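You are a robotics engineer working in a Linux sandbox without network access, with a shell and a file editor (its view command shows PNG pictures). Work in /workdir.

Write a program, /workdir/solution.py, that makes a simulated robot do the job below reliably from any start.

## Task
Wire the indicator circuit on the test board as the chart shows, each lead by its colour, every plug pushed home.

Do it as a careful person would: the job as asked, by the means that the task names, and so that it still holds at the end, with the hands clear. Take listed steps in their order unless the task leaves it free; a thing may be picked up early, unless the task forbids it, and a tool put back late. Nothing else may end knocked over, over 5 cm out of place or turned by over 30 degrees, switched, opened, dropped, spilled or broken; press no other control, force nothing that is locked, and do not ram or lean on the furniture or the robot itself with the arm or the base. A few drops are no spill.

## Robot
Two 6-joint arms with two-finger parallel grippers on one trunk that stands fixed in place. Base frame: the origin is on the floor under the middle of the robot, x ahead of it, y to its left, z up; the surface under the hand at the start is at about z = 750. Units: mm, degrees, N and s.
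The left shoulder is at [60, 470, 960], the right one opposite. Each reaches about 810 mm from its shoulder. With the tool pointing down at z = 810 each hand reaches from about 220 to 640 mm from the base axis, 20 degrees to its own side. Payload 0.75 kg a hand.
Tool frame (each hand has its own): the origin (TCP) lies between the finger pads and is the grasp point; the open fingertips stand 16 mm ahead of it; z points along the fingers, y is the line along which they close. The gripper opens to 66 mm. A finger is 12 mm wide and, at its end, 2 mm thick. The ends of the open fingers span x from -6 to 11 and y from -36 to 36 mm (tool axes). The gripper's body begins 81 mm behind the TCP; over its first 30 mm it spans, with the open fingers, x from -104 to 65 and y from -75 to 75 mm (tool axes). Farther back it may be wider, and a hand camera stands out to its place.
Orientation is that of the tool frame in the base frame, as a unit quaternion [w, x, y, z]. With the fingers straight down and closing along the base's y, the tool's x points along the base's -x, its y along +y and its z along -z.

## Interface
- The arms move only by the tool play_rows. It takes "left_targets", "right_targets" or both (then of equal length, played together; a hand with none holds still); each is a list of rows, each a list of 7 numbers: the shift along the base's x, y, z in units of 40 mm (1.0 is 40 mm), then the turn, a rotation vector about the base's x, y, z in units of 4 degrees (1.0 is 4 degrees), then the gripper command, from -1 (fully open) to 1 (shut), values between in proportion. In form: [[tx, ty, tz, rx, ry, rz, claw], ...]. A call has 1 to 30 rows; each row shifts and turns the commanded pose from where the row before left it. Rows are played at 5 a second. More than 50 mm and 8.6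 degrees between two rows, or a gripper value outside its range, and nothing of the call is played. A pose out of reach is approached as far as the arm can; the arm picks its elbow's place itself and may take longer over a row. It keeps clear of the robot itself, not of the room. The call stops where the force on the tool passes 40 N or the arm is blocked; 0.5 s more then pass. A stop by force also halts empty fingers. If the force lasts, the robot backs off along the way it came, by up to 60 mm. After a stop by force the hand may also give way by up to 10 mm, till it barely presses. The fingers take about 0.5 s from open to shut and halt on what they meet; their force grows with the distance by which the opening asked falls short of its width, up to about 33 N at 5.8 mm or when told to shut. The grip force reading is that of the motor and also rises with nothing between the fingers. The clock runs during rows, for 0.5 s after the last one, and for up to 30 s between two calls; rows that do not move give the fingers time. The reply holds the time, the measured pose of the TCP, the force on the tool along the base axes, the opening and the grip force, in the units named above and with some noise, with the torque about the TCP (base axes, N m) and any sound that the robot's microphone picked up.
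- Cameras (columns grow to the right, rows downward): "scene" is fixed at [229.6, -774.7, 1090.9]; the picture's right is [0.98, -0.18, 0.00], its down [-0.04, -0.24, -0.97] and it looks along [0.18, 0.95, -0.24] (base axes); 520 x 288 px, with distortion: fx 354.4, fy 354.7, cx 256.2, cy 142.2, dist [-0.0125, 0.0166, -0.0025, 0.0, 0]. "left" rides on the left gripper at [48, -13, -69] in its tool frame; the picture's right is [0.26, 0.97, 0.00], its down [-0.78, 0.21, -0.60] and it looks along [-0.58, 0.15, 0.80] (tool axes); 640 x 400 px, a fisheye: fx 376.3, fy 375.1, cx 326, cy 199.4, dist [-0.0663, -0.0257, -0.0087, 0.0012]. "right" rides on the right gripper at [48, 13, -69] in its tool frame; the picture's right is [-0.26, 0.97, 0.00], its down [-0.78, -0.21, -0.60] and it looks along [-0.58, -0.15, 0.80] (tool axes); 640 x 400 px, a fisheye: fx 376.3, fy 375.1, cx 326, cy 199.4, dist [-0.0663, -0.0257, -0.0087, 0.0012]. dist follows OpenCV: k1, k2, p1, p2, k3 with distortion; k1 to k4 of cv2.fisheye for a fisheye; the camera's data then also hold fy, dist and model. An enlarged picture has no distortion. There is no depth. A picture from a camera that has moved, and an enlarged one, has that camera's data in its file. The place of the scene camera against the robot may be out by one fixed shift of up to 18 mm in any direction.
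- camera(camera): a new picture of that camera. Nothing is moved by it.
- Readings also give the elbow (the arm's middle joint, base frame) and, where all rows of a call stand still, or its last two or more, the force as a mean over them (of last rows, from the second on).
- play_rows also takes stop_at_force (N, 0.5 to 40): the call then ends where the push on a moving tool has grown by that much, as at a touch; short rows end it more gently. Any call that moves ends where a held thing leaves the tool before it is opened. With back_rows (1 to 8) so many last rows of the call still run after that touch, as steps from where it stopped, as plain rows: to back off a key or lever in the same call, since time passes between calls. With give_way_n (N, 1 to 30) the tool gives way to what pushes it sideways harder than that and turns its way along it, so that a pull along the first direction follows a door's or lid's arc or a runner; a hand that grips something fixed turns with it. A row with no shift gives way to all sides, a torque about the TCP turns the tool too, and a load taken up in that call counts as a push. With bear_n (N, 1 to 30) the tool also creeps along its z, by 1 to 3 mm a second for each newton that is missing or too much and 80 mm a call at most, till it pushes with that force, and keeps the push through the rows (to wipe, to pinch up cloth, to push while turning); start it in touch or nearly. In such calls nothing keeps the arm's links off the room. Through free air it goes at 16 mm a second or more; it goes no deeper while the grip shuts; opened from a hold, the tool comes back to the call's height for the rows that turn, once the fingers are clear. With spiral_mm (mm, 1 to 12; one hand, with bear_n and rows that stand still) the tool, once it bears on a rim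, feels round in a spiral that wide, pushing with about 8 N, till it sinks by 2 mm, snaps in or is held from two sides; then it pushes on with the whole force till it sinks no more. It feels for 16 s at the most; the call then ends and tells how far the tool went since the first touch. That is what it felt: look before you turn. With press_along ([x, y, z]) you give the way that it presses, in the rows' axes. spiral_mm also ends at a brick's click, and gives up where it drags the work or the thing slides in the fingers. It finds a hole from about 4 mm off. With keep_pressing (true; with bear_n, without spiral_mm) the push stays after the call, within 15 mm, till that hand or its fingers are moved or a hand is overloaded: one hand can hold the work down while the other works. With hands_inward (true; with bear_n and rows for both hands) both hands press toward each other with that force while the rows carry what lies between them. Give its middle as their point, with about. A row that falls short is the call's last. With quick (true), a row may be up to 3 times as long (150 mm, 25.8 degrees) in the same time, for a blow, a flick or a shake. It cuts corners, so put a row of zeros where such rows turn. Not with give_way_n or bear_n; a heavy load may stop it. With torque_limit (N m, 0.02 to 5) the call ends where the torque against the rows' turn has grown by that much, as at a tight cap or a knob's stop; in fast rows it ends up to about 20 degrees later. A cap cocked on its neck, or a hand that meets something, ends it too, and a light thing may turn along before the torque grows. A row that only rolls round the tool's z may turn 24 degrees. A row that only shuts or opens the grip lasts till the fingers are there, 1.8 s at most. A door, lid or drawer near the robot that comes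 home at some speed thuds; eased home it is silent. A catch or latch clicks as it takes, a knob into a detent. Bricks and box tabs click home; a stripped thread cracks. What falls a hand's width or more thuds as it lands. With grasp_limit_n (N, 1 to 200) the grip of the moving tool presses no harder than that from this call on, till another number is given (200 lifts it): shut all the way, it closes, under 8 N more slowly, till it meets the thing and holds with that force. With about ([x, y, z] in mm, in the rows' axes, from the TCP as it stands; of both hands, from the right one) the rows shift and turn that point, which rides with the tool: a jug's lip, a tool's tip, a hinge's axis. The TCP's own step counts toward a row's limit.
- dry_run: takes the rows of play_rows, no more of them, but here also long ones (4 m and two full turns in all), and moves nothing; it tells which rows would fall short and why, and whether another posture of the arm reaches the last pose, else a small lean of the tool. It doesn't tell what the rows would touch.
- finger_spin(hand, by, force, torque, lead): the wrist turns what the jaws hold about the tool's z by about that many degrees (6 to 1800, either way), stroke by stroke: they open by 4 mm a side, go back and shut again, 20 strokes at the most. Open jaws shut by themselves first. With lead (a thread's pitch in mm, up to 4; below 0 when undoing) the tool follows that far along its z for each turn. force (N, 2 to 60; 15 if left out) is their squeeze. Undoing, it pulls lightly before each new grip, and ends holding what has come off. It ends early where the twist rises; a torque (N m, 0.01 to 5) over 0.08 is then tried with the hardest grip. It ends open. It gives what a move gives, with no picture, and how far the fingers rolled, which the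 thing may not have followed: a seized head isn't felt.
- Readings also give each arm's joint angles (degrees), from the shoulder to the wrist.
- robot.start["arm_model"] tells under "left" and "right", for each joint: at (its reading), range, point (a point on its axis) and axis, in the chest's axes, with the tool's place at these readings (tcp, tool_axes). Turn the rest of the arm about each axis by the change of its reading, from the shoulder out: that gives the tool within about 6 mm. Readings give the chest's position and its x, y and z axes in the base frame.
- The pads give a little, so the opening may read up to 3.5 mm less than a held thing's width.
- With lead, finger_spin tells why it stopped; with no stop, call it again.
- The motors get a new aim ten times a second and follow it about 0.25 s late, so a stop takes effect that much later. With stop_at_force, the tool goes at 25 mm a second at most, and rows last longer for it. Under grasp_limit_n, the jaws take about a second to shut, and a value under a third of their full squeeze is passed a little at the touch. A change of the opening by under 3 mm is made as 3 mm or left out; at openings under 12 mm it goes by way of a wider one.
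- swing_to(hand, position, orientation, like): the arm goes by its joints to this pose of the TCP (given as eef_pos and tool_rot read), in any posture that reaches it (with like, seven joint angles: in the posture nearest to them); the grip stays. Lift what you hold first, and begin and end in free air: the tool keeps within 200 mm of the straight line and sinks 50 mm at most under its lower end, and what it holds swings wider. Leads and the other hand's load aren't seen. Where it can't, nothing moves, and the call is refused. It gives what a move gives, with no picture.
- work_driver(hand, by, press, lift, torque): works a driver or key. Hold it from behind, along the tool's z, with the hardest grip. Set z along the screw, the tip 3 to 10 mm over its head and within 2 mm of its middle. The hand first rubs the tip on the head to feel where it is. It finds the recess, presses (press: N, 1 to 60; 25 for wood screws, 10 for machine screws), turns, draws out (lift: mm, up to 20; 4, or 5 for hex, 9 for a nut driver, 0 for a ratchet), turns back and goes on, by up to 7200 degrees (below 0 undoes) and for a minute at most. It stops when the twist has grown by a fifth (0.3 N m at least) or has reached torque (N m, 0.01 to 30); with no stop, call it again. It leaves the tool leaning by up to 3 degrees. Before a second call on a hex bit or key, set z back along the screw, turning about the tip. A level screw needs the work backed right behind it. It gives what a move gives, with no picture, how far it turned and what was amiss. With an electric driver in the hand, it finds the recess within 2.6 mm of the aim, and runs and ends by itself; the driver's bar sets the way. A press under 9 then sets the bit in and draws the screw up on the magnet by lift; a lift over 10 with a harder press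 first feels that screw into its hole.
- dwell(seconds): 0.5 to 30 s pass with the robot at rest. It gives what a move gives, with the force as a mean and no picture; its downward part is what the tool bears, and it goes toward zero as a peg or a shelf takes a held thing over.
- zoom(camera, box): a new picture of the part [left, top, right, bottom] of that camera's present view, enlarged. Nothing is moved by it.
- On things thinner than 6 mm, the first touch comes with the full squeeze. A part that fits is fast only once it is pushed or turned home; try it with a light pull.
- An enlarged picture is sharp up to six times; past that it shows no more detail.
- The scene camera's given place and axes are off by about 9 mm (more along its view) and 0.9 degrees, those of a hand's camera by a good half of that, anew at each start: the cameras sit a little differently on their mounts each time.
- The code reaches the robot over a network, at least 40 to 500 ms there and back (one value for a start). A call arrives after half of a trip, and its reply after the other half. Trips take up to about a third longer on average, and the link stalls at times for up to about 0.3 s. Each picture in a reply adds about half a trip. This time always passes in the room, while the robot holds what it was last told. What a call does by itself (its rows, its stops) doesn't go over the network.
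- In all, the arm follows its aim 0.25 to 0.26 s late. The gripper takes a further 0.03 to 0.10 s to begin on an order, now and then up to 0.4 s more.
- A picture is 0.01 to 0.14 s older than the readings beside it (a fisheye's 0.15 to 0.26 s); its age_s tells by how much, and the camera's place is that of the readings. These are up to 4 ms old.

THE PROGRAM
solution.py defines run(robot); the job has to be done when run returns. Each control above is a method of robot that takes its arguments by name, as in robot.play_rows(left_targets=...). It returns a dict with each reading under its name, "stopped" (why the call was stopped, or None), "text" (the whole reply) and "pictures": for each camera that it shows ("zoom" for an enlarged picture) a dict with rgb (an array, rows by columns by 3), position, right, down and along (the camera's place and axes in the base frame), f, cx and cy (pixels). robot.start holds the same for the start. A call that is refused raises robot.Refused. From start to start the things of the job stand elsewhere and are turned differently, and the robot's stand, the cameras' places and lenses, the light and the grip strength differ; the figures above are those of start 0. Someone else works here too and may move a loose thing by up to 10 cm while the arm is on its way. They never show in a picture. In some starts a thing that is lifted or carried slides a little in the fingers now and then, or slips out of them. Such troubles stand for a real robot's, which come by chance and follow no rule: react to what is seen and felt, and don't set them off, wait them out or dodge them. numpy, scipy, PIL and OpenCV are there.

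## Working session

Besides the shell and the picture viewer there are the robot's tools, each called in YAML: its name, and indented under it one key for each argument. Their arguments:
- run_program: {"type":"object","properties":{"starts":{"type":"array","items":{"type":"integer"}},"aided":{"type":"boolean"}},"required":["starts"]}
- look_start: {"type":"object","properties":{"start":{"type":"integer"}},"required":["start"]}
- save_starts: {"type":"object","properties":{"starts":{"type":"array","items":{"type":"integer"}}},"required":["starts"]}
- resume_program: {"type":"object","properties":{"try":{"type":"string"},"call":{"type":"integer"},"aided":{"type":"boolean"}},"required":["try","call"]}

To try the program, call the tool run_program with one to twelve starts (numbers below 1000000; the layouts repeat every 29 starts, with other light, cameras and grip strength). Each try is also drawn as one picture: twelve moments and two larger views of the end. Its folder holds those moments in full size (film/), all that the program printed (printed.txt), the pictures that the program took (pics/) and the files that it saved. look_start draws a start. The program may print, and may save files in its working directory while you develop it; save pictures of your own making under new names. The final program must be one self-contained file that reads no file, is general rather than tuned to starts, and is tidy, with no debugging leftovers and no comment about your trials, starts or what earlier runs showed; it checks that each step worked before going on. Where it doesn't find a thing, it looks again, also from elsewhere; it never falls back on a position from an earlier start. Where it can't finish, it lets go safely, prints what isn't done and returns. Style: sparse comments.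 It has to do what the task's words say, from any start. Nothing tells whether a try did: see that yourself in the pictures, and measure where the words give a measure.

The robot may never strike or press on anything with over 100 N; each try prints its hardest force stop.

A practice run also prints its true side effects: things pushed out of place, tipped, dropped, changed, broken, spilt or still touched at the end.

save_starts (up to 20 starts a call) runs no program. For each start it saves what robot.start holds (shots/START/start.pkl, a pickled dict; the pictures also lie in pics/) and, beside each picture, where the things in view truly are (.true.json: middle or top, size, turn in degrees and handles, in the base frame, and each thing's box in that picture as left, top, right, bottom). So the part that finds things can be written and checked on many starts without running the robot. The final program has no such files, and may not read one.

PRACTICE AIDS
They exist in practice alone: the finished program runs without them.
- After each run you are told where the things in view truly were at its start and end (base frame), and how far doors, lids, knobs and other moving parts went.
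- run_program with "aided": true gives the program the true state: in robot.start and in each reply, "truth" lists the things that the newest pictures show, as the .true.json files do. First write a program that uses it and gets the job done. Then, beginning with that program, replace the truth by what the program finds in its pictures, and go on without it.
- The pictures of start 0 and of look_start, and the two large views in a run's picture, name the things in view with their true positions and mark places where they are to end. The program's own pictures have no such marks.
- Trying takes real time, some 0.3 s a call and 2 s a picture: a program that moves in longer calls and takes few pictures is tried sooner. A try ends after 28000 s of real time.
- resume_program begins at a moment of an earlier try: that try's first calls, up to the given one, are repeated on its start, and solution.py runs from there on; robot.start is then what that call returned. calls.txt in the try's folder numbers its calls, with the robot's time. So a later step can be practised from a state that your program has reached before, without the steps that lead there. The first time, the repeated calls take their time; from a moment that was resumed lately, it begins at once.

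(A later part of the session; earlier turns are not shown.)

View /workdir/view/scene0.png

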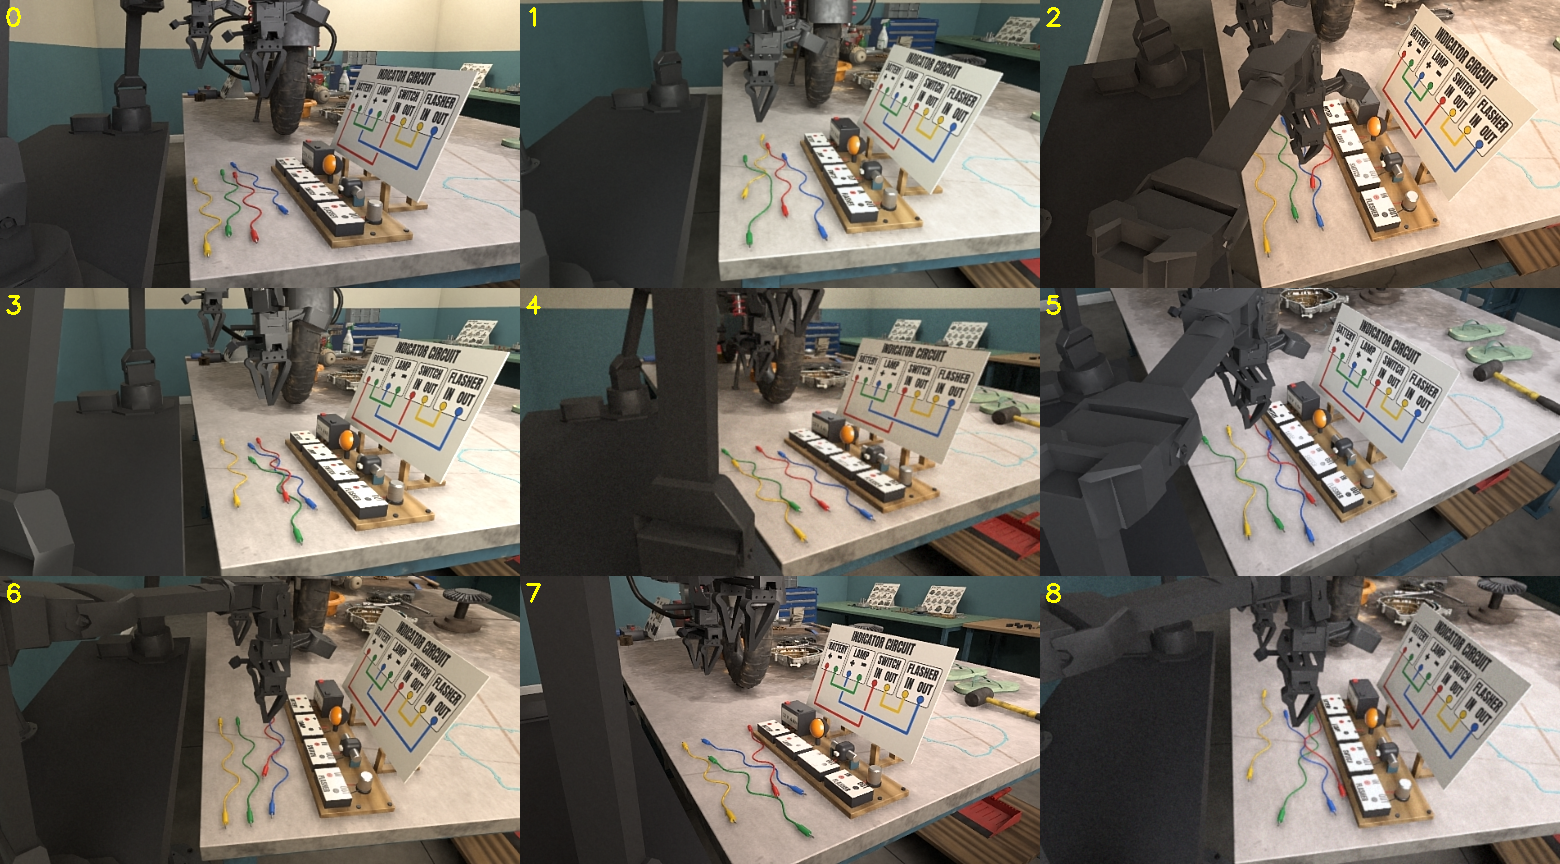

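View /workdir/view/left0.png

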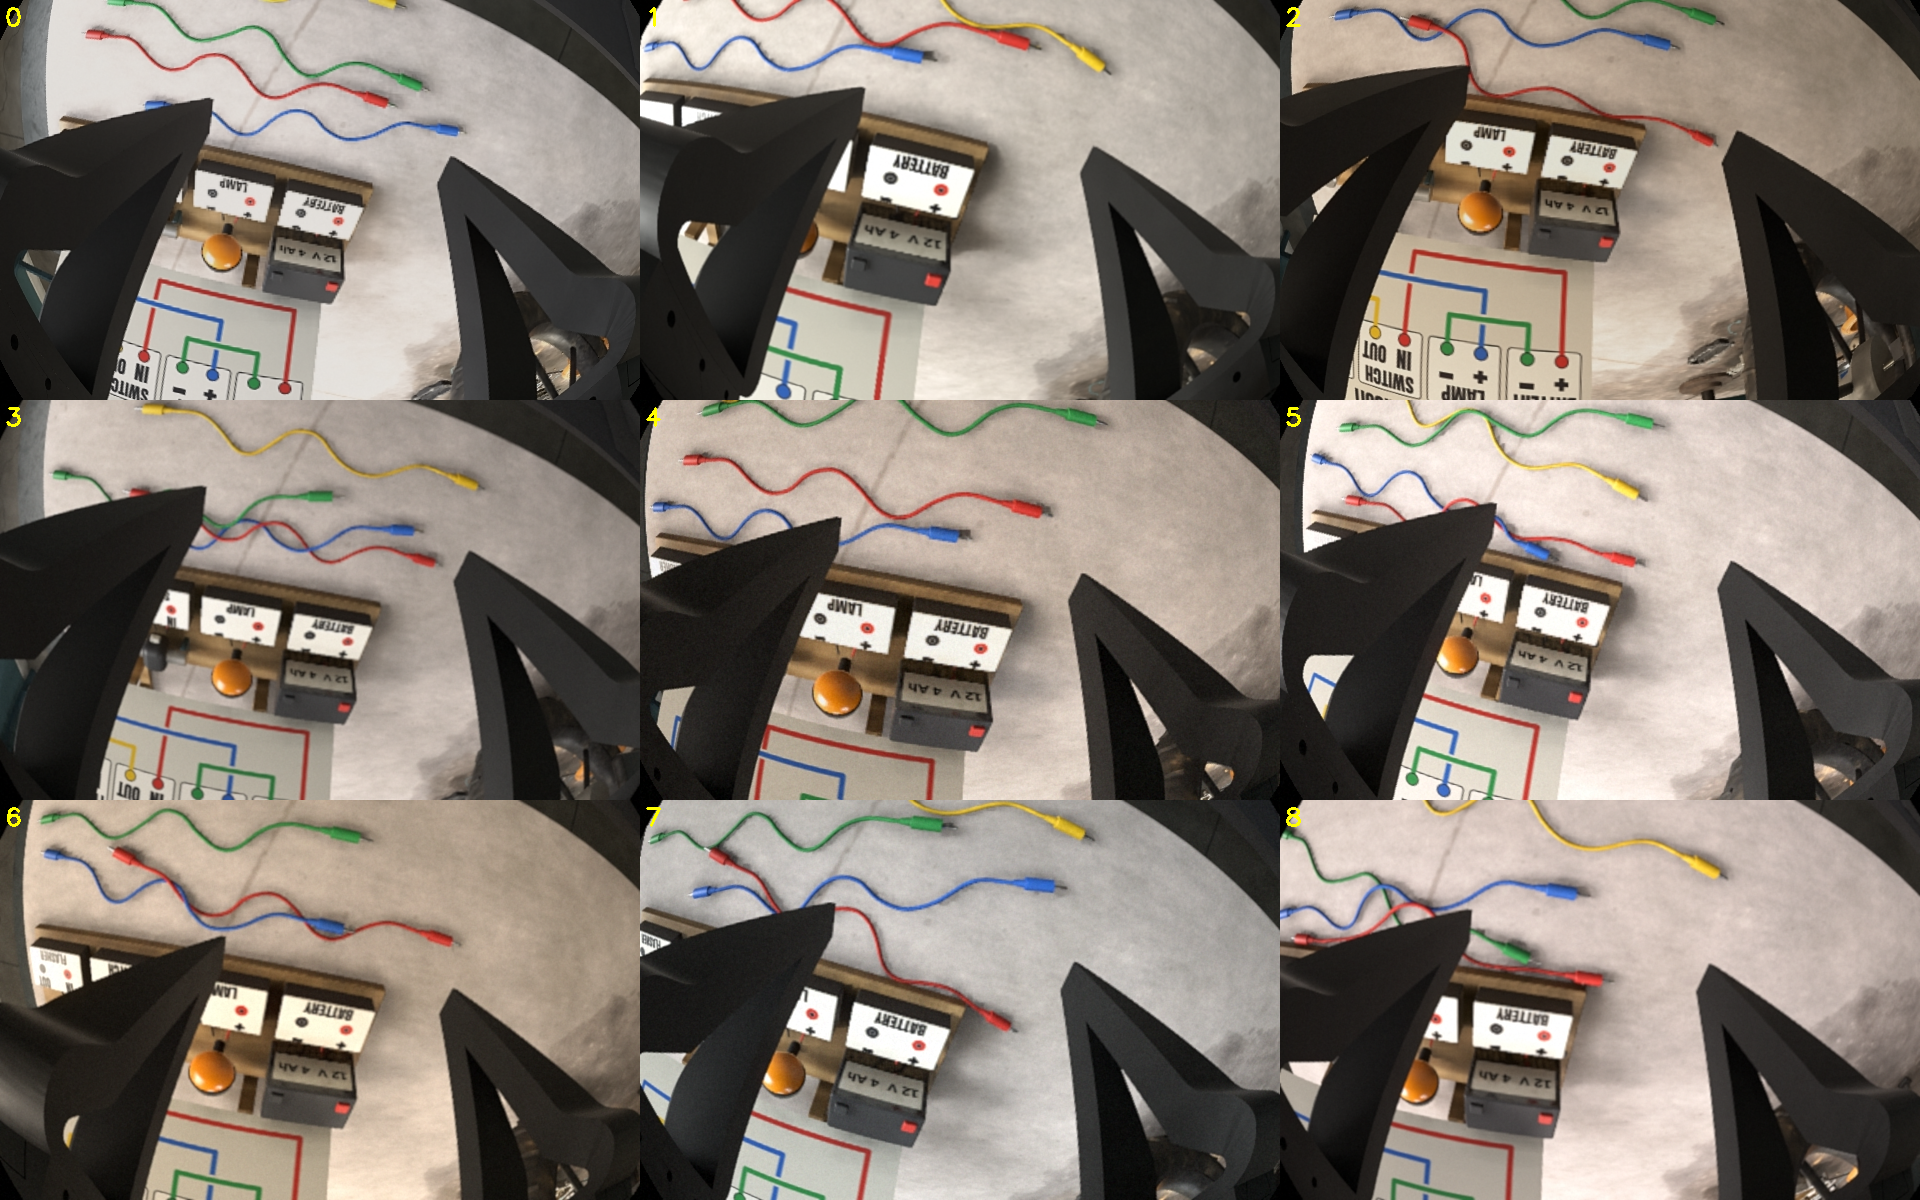

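View /workdir/view/scene1.png

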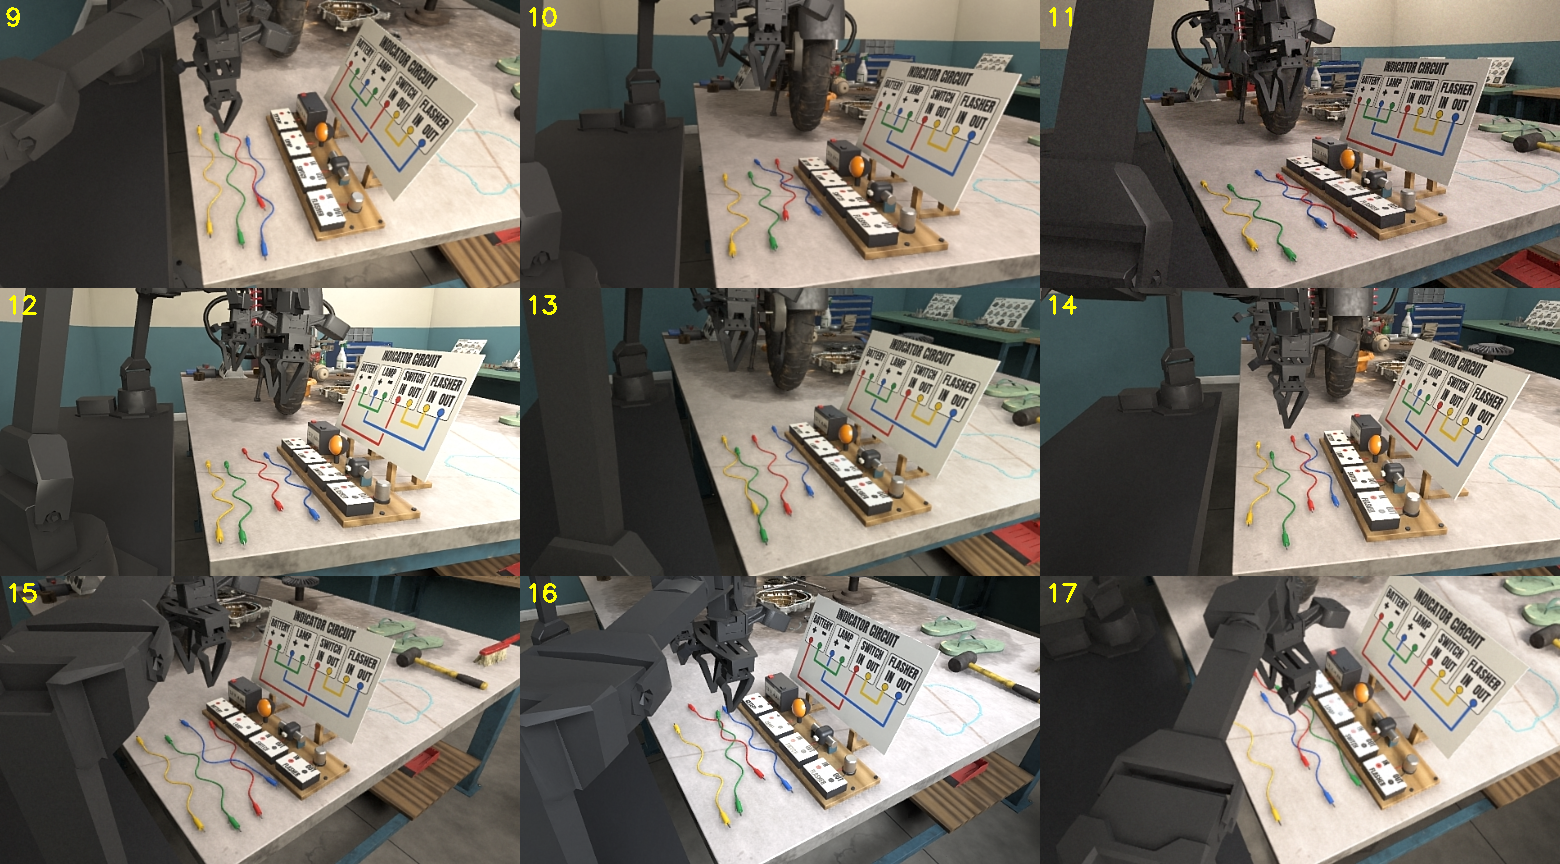

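View /workdir/view/scene2.png

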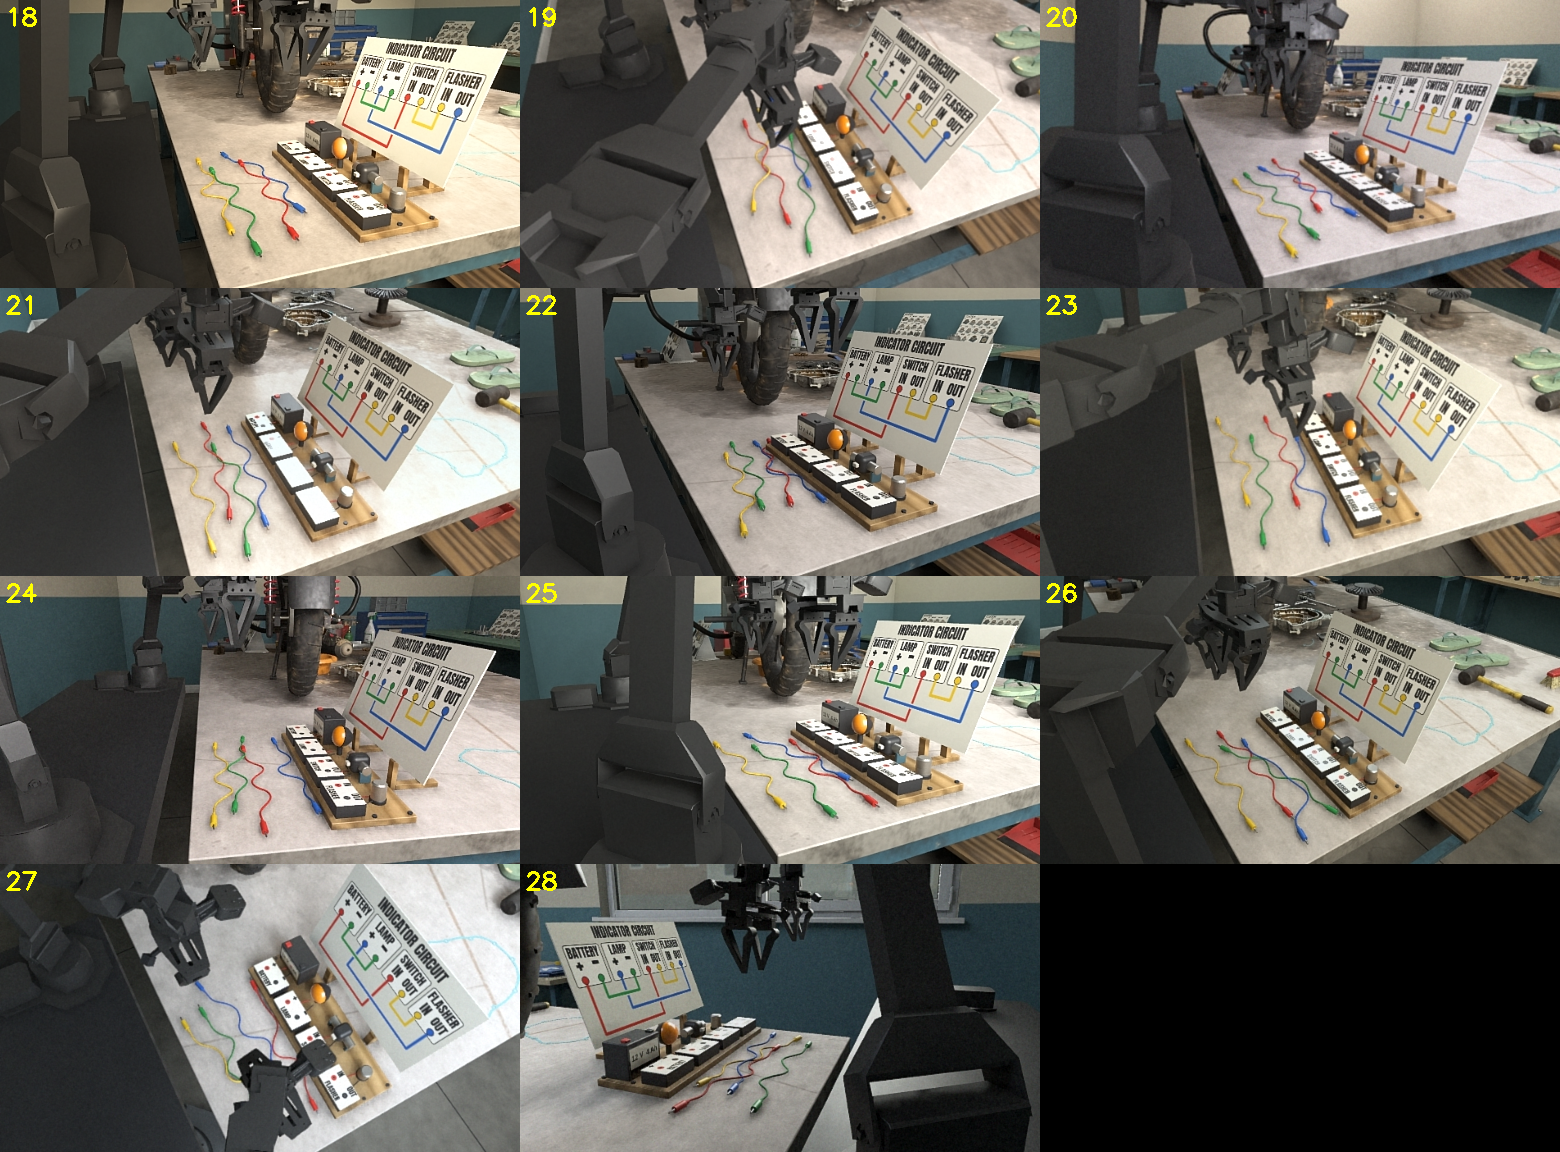

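```bash
cd /workdir; python3 - <<'E'
import json,pickle,glob
names=set()
for s in range(29):
    T={}
    for c in ['scene','left','right']:
        for t in json.load(open(f'shots/{s}/pics/000_{c}.true.json'))['things']:
            names.add(t['name'])
            if 'plug' in t['name']: T[(t['name'],tuple(t['centre']))]=t
    d=pickle.load(open(f'shots/{s}/start.pkl','rb'))
    print(s,' '.join(f"{k[0][0]}({k[1][0]:.0f},{k[1][1]:.0f},{k[1][2]:.0f};{t['yaw']:.0f})" for k,t in sorted(T.items())))
print(names)
for s in range(29):
    d=pickle.load(open(f'shots/{s}/start.pkl','rb'))
    p=d['pictures']
    print(s,d['left_eef_pos'],d['right_eef_pos'],d['chest position'],p['scene']['position'],p['scene']['f'],p['left']['f'],p['right']['f'],p['left']['cx'],p['left']['cy'])
E
```

```text
0 b(377,258,756;17) b(440,-95,756;2) g(308,-167,756;-11) g(336,190,756;4) r(354,-197,756;-10) r(369,161,756;7) y(256,130,756;8) y(262,-228,756;-7)
1 b(416,153,756;11) b(436,-205,756;-6) g(289,-204,756;-3) g(301,154,756;5) r(373,-121,756;-8) r(377,237,756;11) y(290,-39,756;-22) y(368,311,756;-5)
2 b(379,275,756;9) b(387,-83,756;-7) g(335,309,756;9) g(336,-49,756;-7) r(400,26,756;-20) r(481,375,756;-9) y(257,-116,756;-9) y(266,242,756;6)
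3 b(377,241,756;11) b(434,-108,756;5) g(359,141,756;14) g(373,-205,756;-7) r(392,-71,757;23) r(408,281,756;1) y(286,-64,756;-10) y(298,294,756;5)
4 b(429,106,756;10) b(446,-252,756;-6) g(288,193,756;16) g(329,-162,756;0) r(386,-186,756;-7) r(386,172,756;9) y(288,105,756;6) y(292,-253,756;-5)
5 b(402,-256,756;-17) b(469,95,756;-4) g(299,160,756;-177) g(357,-197,756;-177) r(453,190,756;2) r(456,-168,756;0) y(287,-178,756;-20) y(374,168,756;-6)
6 b(384,-227,756;-10) b(427,124,756;-2) g(332,114,756;10) g(335,-243,756;-7) r(384,-109,757;136) r(411,239,756;3) y(280,116,756;8) y(283,-242,756;-8)
7 b(342,218,756;24) b(442,-126,756;7) g(323,107,756;16) g(382,-246,756;4) r(396,-105,756;-20) r(494,240,756;-9) y(276,-136,756;-9) y(282,222,756;6)
8 b(387,156,756;178) b(440,-199,756;-169) g(329,-210,756;-27) g(457,125,756;-11) r(472,199,756;179) r(473,-159,756;-176) y(271,-77,756;-18) y(334,275,756;-3)
9 b(366,-255,756;-15) b(405,100,756;1) g(319,141,756;10) g(324,-217,756;-6) r(327,221,756;19) r(390,-131,756;3) y(259,-176,756;-10) y(272,182,756;5)
10 b(392,279,756;-174) b(462,-72,756;-171) g(340,-183,756;-10) g(355,174,756;7) r(389,-81,756;-17) r(453,272,756;-1) y(265,-189,756;-11) y(285,168,756;4)
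11 b(415,250,756;8) b(420,-108,756;-8) g(314,171,756;10) g(318,-187,756;-6) r(450,-165,756;-6) r(454,192,756;6) y(259,230,756;9) y(272,-128,756;-6)
12 b(438,150,756;8) b(446,-208,756;-7) g(293,-255,756;-10) g(315,102,756;6) r(383,200,756;10) r(388,-158,756;-6) y(254,-241,756;-10) y(266,117,756;5)
13 b(428,-112,756;-13) b(466,244,756;-1) g(282,-221,756;-13) g(318,135,756;3) r(355,-158,756;-12) r(386,198,756;4) y(290,-137,756;-7) y(298,221,756;4)
14 b(450,334,756;11) b(455,-24,756;-11) g(330,-137,756;-7) g(331,221,756;9) r(397,-34,756;-9) r(404,324,756;8) y(263,-61,756;-13) y(295,295,756;2)
15 b(413,180,756;15) b(466,-174,756;5) g(325,-223,756;-10) g(340,135,756;7) r(385,-223,756;-21) r(474,124,756;-10) y(264,-180,756;-9) y(273,178,756;6)
16 b(446,199,756;6) b(447,-159,756;-7) g(322,-160,756;-45) g(417,187,757;-169) r(360,263,756;12) r(409,-92,756;6) y(283,-174,756;-9) y(289,184,756;6)
17 b(378,124,756;10) b(391,-234,756;-7) g(427,135,756;33) g(470,-220,756;2) r(386,-121,756;-8) r(389,237,756;0) y(265,-221,756;-9) y(268,136,756;7)
18 b(355,181,756;20) b(431,-168,756;5) g(301,83,756;11) g(307,-275,756;-6) r(383,-250,756;-7) r(383,107,756;7) y(280,159,756;5) y(281,-199,756;-5)
19 b(445,-89,756;7) b(473,268,756;1) g(374,-256,756;-22) g(466,90,756;-4) r(355,186,756;-3) r(356,-172,756;-5) y(290,-112,756;-18) y(409,222,756;-13)
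20 b(361,177,756;20) b(460,-164,756;10) g(307,138,756;16) g(350,-217,756;0) r(403,-120,756;-6) r(416,234,756;2) y(269,101,756;11) y(293,-256,756;-4)
21 b(412,-175,756;-14) b(441,182,756;3) g(351,-230,756;-14) g(375,116,756;-3) r(344,-129,756;-15) r(375,228,756;5) y(276,159,756;9) y(286,-199,756;-6)
22 b(467,-221,756;-7) b(470,137,756;1) g(345,-193,756;-17) g(407,160,756;-1) r(403,-204,756;-27) r(512,137,756;-15) y(281,-261,756;-22) y(364,87,756;-6)
23 b(430,-238,756;-22) b(472,117,756;1) g(301,-206,756;-14) g(346,149,756;2) r(399,-125,756;-9) r(407,232,756;8) y(263,270,756;11) y(290,-87,756;-4)
24 b(454,63,756;9) b(475,-295,756;-3) g(316,-267,756;-14) g(366,87,756;-7) r(361,16,756;11) r(363,-342,756;-7) y(274,-309,756;-10) y(285,49,756;6)
25 b(362,226,756;24) b(462,-118,756;2) g(349,127,756;11) g(360,-231,756;-5) r(449,-229,756;-6) r(456,129,756;2) y(264,191,756;12) y(293,-166,756;-4)
26 b(369,-292,756;177) b(405,65,756;-4) g(344,68,757;-124) g(466,-271,756;-96) r(360,137,756;22) r(375,-222,756;4) y(268,147,756;11) y(290,-210,756;-5)
27 b(342,318,756;21) b(427,-30,756;4) g(310,-113,756;-3) g(318,244,756;14) r(454,-106,756;-6) r(476,251,756;2) y(262,232,756;-177) y(364,-114,756;-162)
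28 b(387,79,756;-179) b(435,-278,756;-174) g(318,128,756;9) g(320,-230,756;-7) r(390,-178,756;-7) r(443,176,756;-2) y(360,-269,756;-18) y(457,73,756;-8)
{'yellow lead', 'green plug', 'blue plug', 'blue lead', 'green lead', 'yellow plug', 'red lead', 'red plug'}
0 [277.9, 82.6, 1074.0] [365.1, -202.5, 1038.4] [-0.1, -0.1, 960.0] [ 229.6 -774.7 1090.9] 354.4 376.3 376.3 326.0 199.4
1 [373.6, 187.2, 1000.6] [322.1, -144.5, 1000.2] [0.4, -0.1, 960.0] [ 265.4 -712.  1186.6] 334.3 376.3 376.3 326.0 199.4
2 [308.1, 174.8, 1055.2] [346.1, -62.7, 999.1] [-0.1, -0.0, 959.9] [ 241.4 -490.3 1473.2] 354.2 376.3 376.3 326.0 199.4
3 [265.0, 117.3, 1073.6] [329.6, -123.6, 1000.2] [0.1, -0.1, 960.0] [ 209.7 -720.5 1144.7] 349.6 376.3 376.3 326.0 199.4
4 [342.6, 86.0, 998.7] [302.5, -184.0, 1123.4] [-0.0, -0.1, 959.9] [  22.6 -719.3 1159.6] 350.2 376.3 376.3 326.0 199.4
5 [328.6, 130.8, 1055.9] [324.5, -140.8, 1048.7] [-0.0, -0.1, 960.0] [ 168.  -629.8 1439.9] 358.0 376.3 376.3 326.0 199.4
6 [340.9, 93.3, 1028.1] [370.7, -190.4, 1000.1] [0.0, -0.1, 959.8] [ 292.1 -700.7 1341.6] 338.8 376.3 376.3 326.0 199.4
7 [329.0, 130.6, 1000.3] [301.5, -186.1, 1122.2] [0.0, 0.1, 960.0] [  76.7 -703.1 1233.7] 359.9 376.3 376.3 326.0 199.4
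8 [322.9, 143.9, 1000.1] [349.7, -228.8, 1049.2] [0.0, 0.0, 959.9] [ 281.1 -669.  1368.8] 357.7 376.3 376.3 326.0 199.4
9 [342.2, 88.4, 1024.2] [300.4, -187.0, 1078.2] [0.0, -0.1, 960.0] [ 245.6 -652.  1419.3] 342.0 376.3 376.3 326.0 199.4
10 [272.6, 98.0, 1071.2] [322.0, -145.5, 1048.3] [-0.1, -0.1, 959.9] [ 210.5 -756.3 1111.2] 364.8 376.3 376.3 326.0 199.4
11 [310.0, 171.4, 1065.2] [338.3, -97.2, 999.4] [0.1, 0.0, 960.2] [  96.5 -710.  1091.1] 371.6 376.3 376.3 326.0 199.4
12 [339.7, 98.5, 1020.6] [373.0, -187.4, 1000.3] [-0.1, 0.1, 959.9] [ 193.3 -786.6 1113.5] 352.5 376.3 376.3 326.0 199.4
13 [280.9, 67.9, 1080.5] [262.2, -122.7, 1076.0] [0.1, -0.0, 960.1] [ 127.2 -719.7 1217.8] 344.3 376.3 376.3 326.0 199.4
14 [310.5, 170.1, 1054.3] [338.8, -95.0, 999.3] [0.2, 0.1, 959.9] [ 275.  -657.5 1210.3] 346.1 376.3 376.3 326.0 199.4
15 [326.2, 136.6, 1031.5] [296.6, -192.8, 1110.9] [-0.0, 0.0, 959.9] [  76.9 -641.9 1366.3] 350.0 376.3 376.3 326.0 199.4
16 [324.4, 140.1, 1000.6] [310.9, -169.0, 1060.9] [-0.1, -0.1, 960.0] [ 142.8 -631.  1387.3] 353.8 376.3 376.3 326.0 199.4
17 [345.9, 69.4, 999.2] [301.0, -186.6, 1087.0] [0.0, -0.1, 960.1] [ 133.  -559.2 1524.7] 372.5 376.3 376.3 326.0 199.4
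18 [287.1, 36.1, 1054.2] [386.5, -238.5, 1052.7] [-0.1, -0.1, 959.9] [ 161.3 -806.  1141.7] 382.5 376.3 376.3 326.0 199.4
19 [278.5, 81.0, 1075.7] [312.2, -165.6, 1061.7] [-0.0, 0.0, 959.9] [ 173.7 -574.7 1482. ] 348.3 376.3 376.3 326.0 199.4
20 [336.0, 109.0, 999.5] [319.2, -151.2, 1028.6] [-0.0, 0.2, 960.0] [ 110.2 -760.1 1092.8] 353.9 376.3 376.3 326.0 199.4
21 [280.8, 70.1, 1064.1] [305.5, -179.0, 1105.2] [-0.1, -0.2, 960.1] [ 200.8 -657.1 1389.9] 349.0 376.3 376.3 326.0 199.4
22 [350.5, 41.3, 998.4] [399.8, -305.5, 1081.9] [-0.1, -0.2, 960.2] [  92.4 -824.7 1138.2] 382.5 376.3 376.3 326.0 199.4
23 [326.8, 134.3, 999.8] [365.7, -200.6, 1044.2] [-0.1, -0.1, 960.1] [ 244.8 -667.2 1376. ] 350.7 376.3 376.3 326.0 199.4
24 [287.5, 26.4, 1065.9] [320.8, -308.3, 1092.9] [-0.0, -0.1, 959.9] [ 274.1 -887.6 1158.2] 357.2 376.3 376.3 326.0 199.4
25 [342.4, 84.8, 1023.5] [367.0, -198.7, 1021.4] [0.1, 0.1, 960.0] [  47.4 -729.9 1105.9] 382.5 376.3 376.3 326.0 199.4
26 [345.1, 73.8, 998.6] [288.8, -205.6, 1117.9] [-0.0, -0.0, 959.8] [  89.9 -691.4 1375.6] 355.9 376.3 376.3 326.0 199.4
27 [302.0, 186.0, 1119.5] [341.5, -84.9, 999.0] [0.0, 0.1, 959.9] [ 258.2 -147.8 1709.5] 382.5 376.3 376.3 326.0 199.4
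28 [343.4, 79.8, 999.3] [354.3, -221.7, 1035.6] [-0.1, -0.0, 959.8] [  86.7  697.1 1081.6] 382.5 376.3 376.3 326.0 199.4
```

```bash
cd /workdir; cat > dev/xlib.py <<'E'
import numpy as np, cv2, pickle, time
from scipy.spatial.transform import Rotation as Rot
np.set_printoptions(precision=2, suppress=True, linewidth=160)
def quat_mat(q): return Rot.from_quat([q[1],q[2],q[3],q[0]]).as_matrix()
def mat_quat(R):
    q=Rot.from_matrix(R).as_quat(); return [float(q[3]),float(q[0]),float(q[1]),float(q[2])]
def rv(v): return Rot.from_rotvec(np.radians(v)).as_matrix()
def vr(R): return np.degrees(Rot.from_matrix(R).as_rotvec())
DOWN=np.diag([-1.,1,-1])
def ori(az,tilt,roll=0):
    """tool z leans by tilt toward azimuth az; roll 0 has the camera underneath"""
    return rv([0,0,az])@rv([0,-tilt,0])@DOWN@rv([0,0,roll])
class X:
    def __init__(s,robot):
        s.r=robot; s.last=robot.start; s.grip={'left':-1.,'right':-1.}; s.n=0
        s.cmd={h:s.pose(h) for h in ('left','right')}
    def pose(s,h): return np.array(s.last[h+'_eef_pos'],float),quat_mat(s.last[h+'_tool_rot'])
    def play(s,**k):
        s.last=s.r.play_rows(**k)
        if s.last['stopped']: print('STOP',s.last['stopped'])
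        return s.last
    def go(s,h,p,R=None,grip=None,step=30,turn=7,still=0,**k):
        p0,R0=s.cmd[h]; p=np.array(p,float)
        if R is None: R=R0
        if grip is not None: s.grip[h]=grip
        d=p-p0; w=vr(R@R0.T)
        n=int(max(1,np.ceil(np.linalg.norm(d)/step),np.ceil(np.linalg.norm(w)/turn)))
        rows=[[*map(float,d/n/40),*map(float,w/n/4),s.grip[h]]]*n+[[0,0,0,0,0,0,s.grip[h]]]*still
        for i in range(0,len(rows),30): s.play(**{h+'_targets':rows[i:i+30]},**k)
        s.cmd[h]=(p,R)
        pm,Rm=s.pose(h)
        print(h,'t',s.last['t'],'cmd',p,'err',pm-p,'rot',vr(Rm@R.T),'F',s.last[h+'_ft_force'],'w',s.last[h+'_gripper_width'],'q',s.last[h+'_joint angles'])
    def shot(s,cam,name,box=None):
        r=s.r.camera(camera=cam) if box is None else s.r.zoom(camera=cam,box=box)
        p=r['pictures'][cam if box is None else 'zoom']
        d=dict(p); d['state']={k:v for k,v in s.last.items() if k not in('pictures','text')}; d['truth']=r.get('truth')
        pickle.dump(d,open(name+'.pkl','wb')); cv2.imwrite(name+'.png',p['rgb'][:,:,::-1])
        return r
E
cat > dev/e1.py <<'E'
def run(robot):
    x=X(robot)
    print([a for a in dir(robot) if not a.startswith('_')])
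    x.go('left',[280,300,1050],ori(0,0))
    print(x.last['text']); print(x.last.keys(), x.last.get('pictures',{}).keys())
    x.go('right',[400,-120,930],ori(0,0))
    r=x.shot('right','a0'); print(r['text']); print(r.keys())
    r=x.shot('right','a1',[200,100,440,250]); print(r['text']); print({k:(v if k!='rgb' else v.shape) for k,v in r['pictures']['zoom'].items()})
    x.go('right',[460,-120,900],ori(0,-30))
    x.shot('right','a2'); x.shot('right','a3',[160,0,480,200])
    x.shot('scene','a4'); x.shot('scene','a5',[150,0,450,250])
    x.go('right',[330,-180,830],ori(0,-20))
    x.shot('right','a6'); x.shot('right','a7',[160,0,480,200])
    x.go('right',[330,-180,830],grip=1,still=3)
    x.shot('right','a8')
    x.go('right',[330,-180,900],ori(0,0),grip=-0.0,still=3)
    x.shot('right','a9'); x.shot('scene','a10');x.shot('scene','a11',[150,0,350,220])
E
cat dev/xlib.py dev/e1.py > solution.py
```

```text
(no output)
```

run_program:
  starts: [0]
  aided: true

```text
start 0: the program ran to its end; ended at 12 s after 18 calls; force stops 0; side effects: none; picture: runs/004_start0/film.png
truly, at the start (base frame, mm): red lead middle [376.0, -19.0, 753.0]; red plug middle [369.0, 161.0, 756.0], turned 7.0 degrees; red plug middle [354.0, -197.0, 756.0], turned -10.0 degrees; yellow lead middle [274.0, -49.0, 753.0]; yellow plug middle [256.0, 130.0, 756.0], turned 8.0 degrees; yellow plug middle [262.0, -228.0, 756.0], turned -7.0 degrees; blue lead middle [423.0, 84.0, 753.0]; blue plug middle [377.0, 258.0, 756.0], turned 17.0 degrees; blue plug middle [440.0, -95.0, 756.0], turned 2.0 degrees; green lead middle [337.0, 10.0, 753.0]; green plug middle [336.0, 190.0, 756.0], turned 4.0 degrees; green plug middle [308.0, -167.0, 756.0], turned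 -11.0 degrees
truly, at the end (base frame, mm): red lead middle [376.0, -19.0, 753.0]; red plug middle [369.0, 161.0, 756.0], turned 7.0 degrees; red plug middle [354.0, -197.0, 756.0], turned -10.0 degrees; yellow lead middle [274.0, -49.0, 753.0]; yellow plug middle [256.0, 130.0, 756.0], turned 8.0 degrees; yellow plug middle [262.0, -228.0, 756.0], turned -7.0 degrees; blue lead middle [423.0, 84.0, 753.0]; blue plug middle [377.0, 258.0, 756.0], turned 17.0 degrees; blue plug middle [440.0, -95.0, 756.0], turned 2.0 degrees; green lead middle [337.0, 10.0, 753.0]; green plug middle [336.0, 190.0, 756.0], turned 4.0 degrees; green plug middle [308.0, -167.0, 756.0], turned -11.0 degrees
rt']
left t 2.2 cmd [ 280.  300. 1050.] err [ 0.5 -1.6  4.1] rot [-0.34  0.23  0.  ] F [5.5, -4.6, 3.4] w 65.9 q [37.6, -15.1, 0.0, 107.2, 0.4, 87.9, 37.6]
t: 2.2
left_eef_pos: [280.5, 298.4, 1054.1]
left_tool_rot: [-0.002, 0.0, 1.0, -0.003]
left_ft_force: [5.5, -4.6, 3.4]
left_ft_torque: [0.13, 0.04, 0.09]
left_gripper_width: 65.9
left_gripper_force: 0.0
left_joint angles: [37.6, -15.1, 0.0, 107.2, 0.4, 87.9, 37.6]
left_elbow: [43.8, 482.0, 1264.9]
right_eef_pos: [365.4, -202.5, 1038.3]
right_tool_rot: [-0.007, -0.002, 1.0, -0.007]
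right_ft_force: [0.8, -0.4, -0.1]
right_ft_torque: [-0.01, 0.12, 0.01]
right_gripper_width: 65.9
right_gripper_force: 0.0
right_joint angles: [41.3, 9.9, 0.0, 81.4, 0.0, 89.8, 41.0]
right_elbow: [142.9, -397.0, 1245.1]
left joints allow a turn about the tool's z of: [210.0, -130.0]
chest position: [-0.1, -0.1, 960.0]
chest axes: [[1.0, 0.0, 0.0], [0.0, 1.0, 0.0], [0.0, 0.0, 1.0]]
dict_keys(['stopped', 'text', 't', 'left_eef_pos', 'left_tool_rot', 'left_ft_force', 'left_ft_torque', 'left_gripper_width', 'left_gripper_force', 'left_joint angles', 'left_elbow', 'right_eef_pos', 'right_tool_rot', 'right_ft_force', 'right_ft_torque', 'right_gripper_width', 'right_gripper_force', 'right_joint angles', 'right_elbow', "left joints allow a turn about the tool's z of", 'chest position', 'chest axes', 'truth', 'pictures']) dict_keys([])
right t 3.8 cmd [ 400. -120.  930.] err [-3.1 -5.  -1. ] rot [-0.23  0.11 -0.11] F [-7.0, -9.6, -1.4] w 65.9 q [45.7, 27.5, 0.0, 76.0, 0.0, 76.8, 45.7]
taken
dict_keys(['stopped', 'text', 'taken', 'truth', 'pictures'])
2.48 times; it has an f, cx and cy of its own
{'position': array([ 349.3, -112.2,  997.8]), 'right': array([ 0.26,  0.97, -0.  ]), 'down': array([ 0.78, -0.2 ,  0.6 ]), 'along': array([ 0.58, -0.16, -0.8 ]), 'f': 931.4, 'cx': 337.3, 'cy': 387.0, 'age_s': 0.231, 'rgb': (640, 640, 3)}
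right t 5.6 cmd [ 460. -120.  900.] err [-10.6  -1.    0.9] rot [-0.67 -3.76 -0.29] F [-10.9, -6.9, 1.0] w 65.9 q [36.3, 63.6, 0.0, 18.8, 16.9, 118.5, 42.0]
right t 8.0 cmd [ 330. -180.  830.] err [-12.9  -3.9  -1.2] rot [-0.76 -3.32 -0.33] F [6.2, 4.6, -3.7] w 65.9 q [42.5, 26.6, 0.0, 100.6, 11.8, 66.2, 36.8]
right t 10.0 cmd [ 330. -180.  830.] err [-14.5  -5.6  -2. ] rot [-0.87 -3.32 -0.31] F [0.8, 0.2, -4.6] w 0.0 q [42.5, 26.4, 0.0, 101.2, 11.7, 65.8, 36.8]
right t 11.9 cmd [ 330. -180.  900.] err [-9.3 -1.1  1.9] rot [-0.46 -4.01  0.  ] F [7.0, 6.4, -0.5] w 33.0 q [49.6, 11.2, 0.0, 107.0, -3.8, 59.6, 51.4]
```

```bash
cd /workdir; ls runs/004_start0 runs/004_start0/pics; cat runs/004_start0/calls.txt | cut -c1-200; cat runs/004_start0/printed.txt | head -8; cat > dev/m.py <<'E'
import sys, numpy as np, cv2
out=sys.argv[1]; cols=int(sys.argv[2]); fs=sys.argv[3:]
ims=[cv2.imread(f) for f in fs]
h=max(i.shape[0] for i in ims); w=max(i.shape[1] for i in ims)
rows=(len(ims)+cols-1)//cols
M=np.zeros((rows*h,cols*w,3),np.uint8)
for k,im in enumerate(ims):
    im=im.copy(); cv2.putText(im,fs[k].split('/')[-1][:-4],(4,16),0,0.55,(0,255,255),1)
    M[k//cols*h:k//cols*h+im.shape[0],k%cols*w:k%cols*w+im.shape[1]]=im
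if M.shape[1]>2000: M=cv2.resize(M,None,fx=2000/M.shape[1],fy=2000/M.shape[1],interpolation=cv2.INTER_AREA)
cv2.imwrite('/workdir/view/'+out+'.png',M)
E
cd runs/004_start0; python3 ../../dev/m.py a 3 a0.png a2.png a6.png a8.png a9.png a10.png;  python3 ../../dev/m.py b 3 a1.png a3.png a7.png a5.png a11.png
```

```text
runs/004_start0:
a0.pkl
a0.png
a1.pkl
a1.png
a10.pkl
a10.png
a11.pkl
a11.png
a2.pkl
a2.png
a3.pkl
a3.png
a4.pkl
a4.png
a5.pkl
a5.png
a6.pkl
a6.png
a7.pkl
a7.png
a8.pkl
a8.png
a9.pkl
a9.png
calls.txt
film
film.png
pics
printed.txt
solution.py

runs/004_start0/pics:
000_left.json
000_left.png
000_right.json
000_right.png
000_scene.json
000_scene.png
003_right.json
003_right.png
004_zoom.json
004_zoom.png
007_right.json
007_right.png
008_zoom.json
008_zoom.png
009_scene.json
009_scene.png
010_zoom.json
010_zoom.png
012_right.json
012_right.png
013_zoom.json
013_zoom.png
015_right.json
015_right.png
018_right.json
018_right.png
019_scene.json
019_scene.png
020_zoom.json
020_zoom.png
1 2.2 s play_rows
2 3.8 s play_rows
3 3.9 s camera
4 4.0 s zoom
5 5.6 s play_rows
6 5.7 s camera
7 5.8 s zoom
8 5.9 s camera
9 6.0 s zoom
10 8.0 s play_rows
11 8.0 s camera
12 8.2 s zoom
13 10.0 s play_rows
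14 10.1 s camera
15 11.9 s play_rows
16 12.0 s camera
17 12.1 s camera
18 12.2 s zoom
['Refused', 'start']
left t 2.2 cmd [ 280.  300. 1050.] err [ 0.5 -1.6  4.1] rot [-0.34  0.23  0.  ] F [5.5, -4.6, 3.4] w 65.9 q [37.6, -15.1, 0.0, 107.2, 0.4, 87.9, 37.6]
t: 2.2
left_eef_pos: [280.5, 298.4, 1054.1]
left_tool_rot: [-0.002, 0.0, 1.0, -0.003]
left_ft_force: [5.5, -4.6, 3.4]
left_ft_torque: [0.13, 0.04, 0.09]
left_gripper_width: 65.9
```

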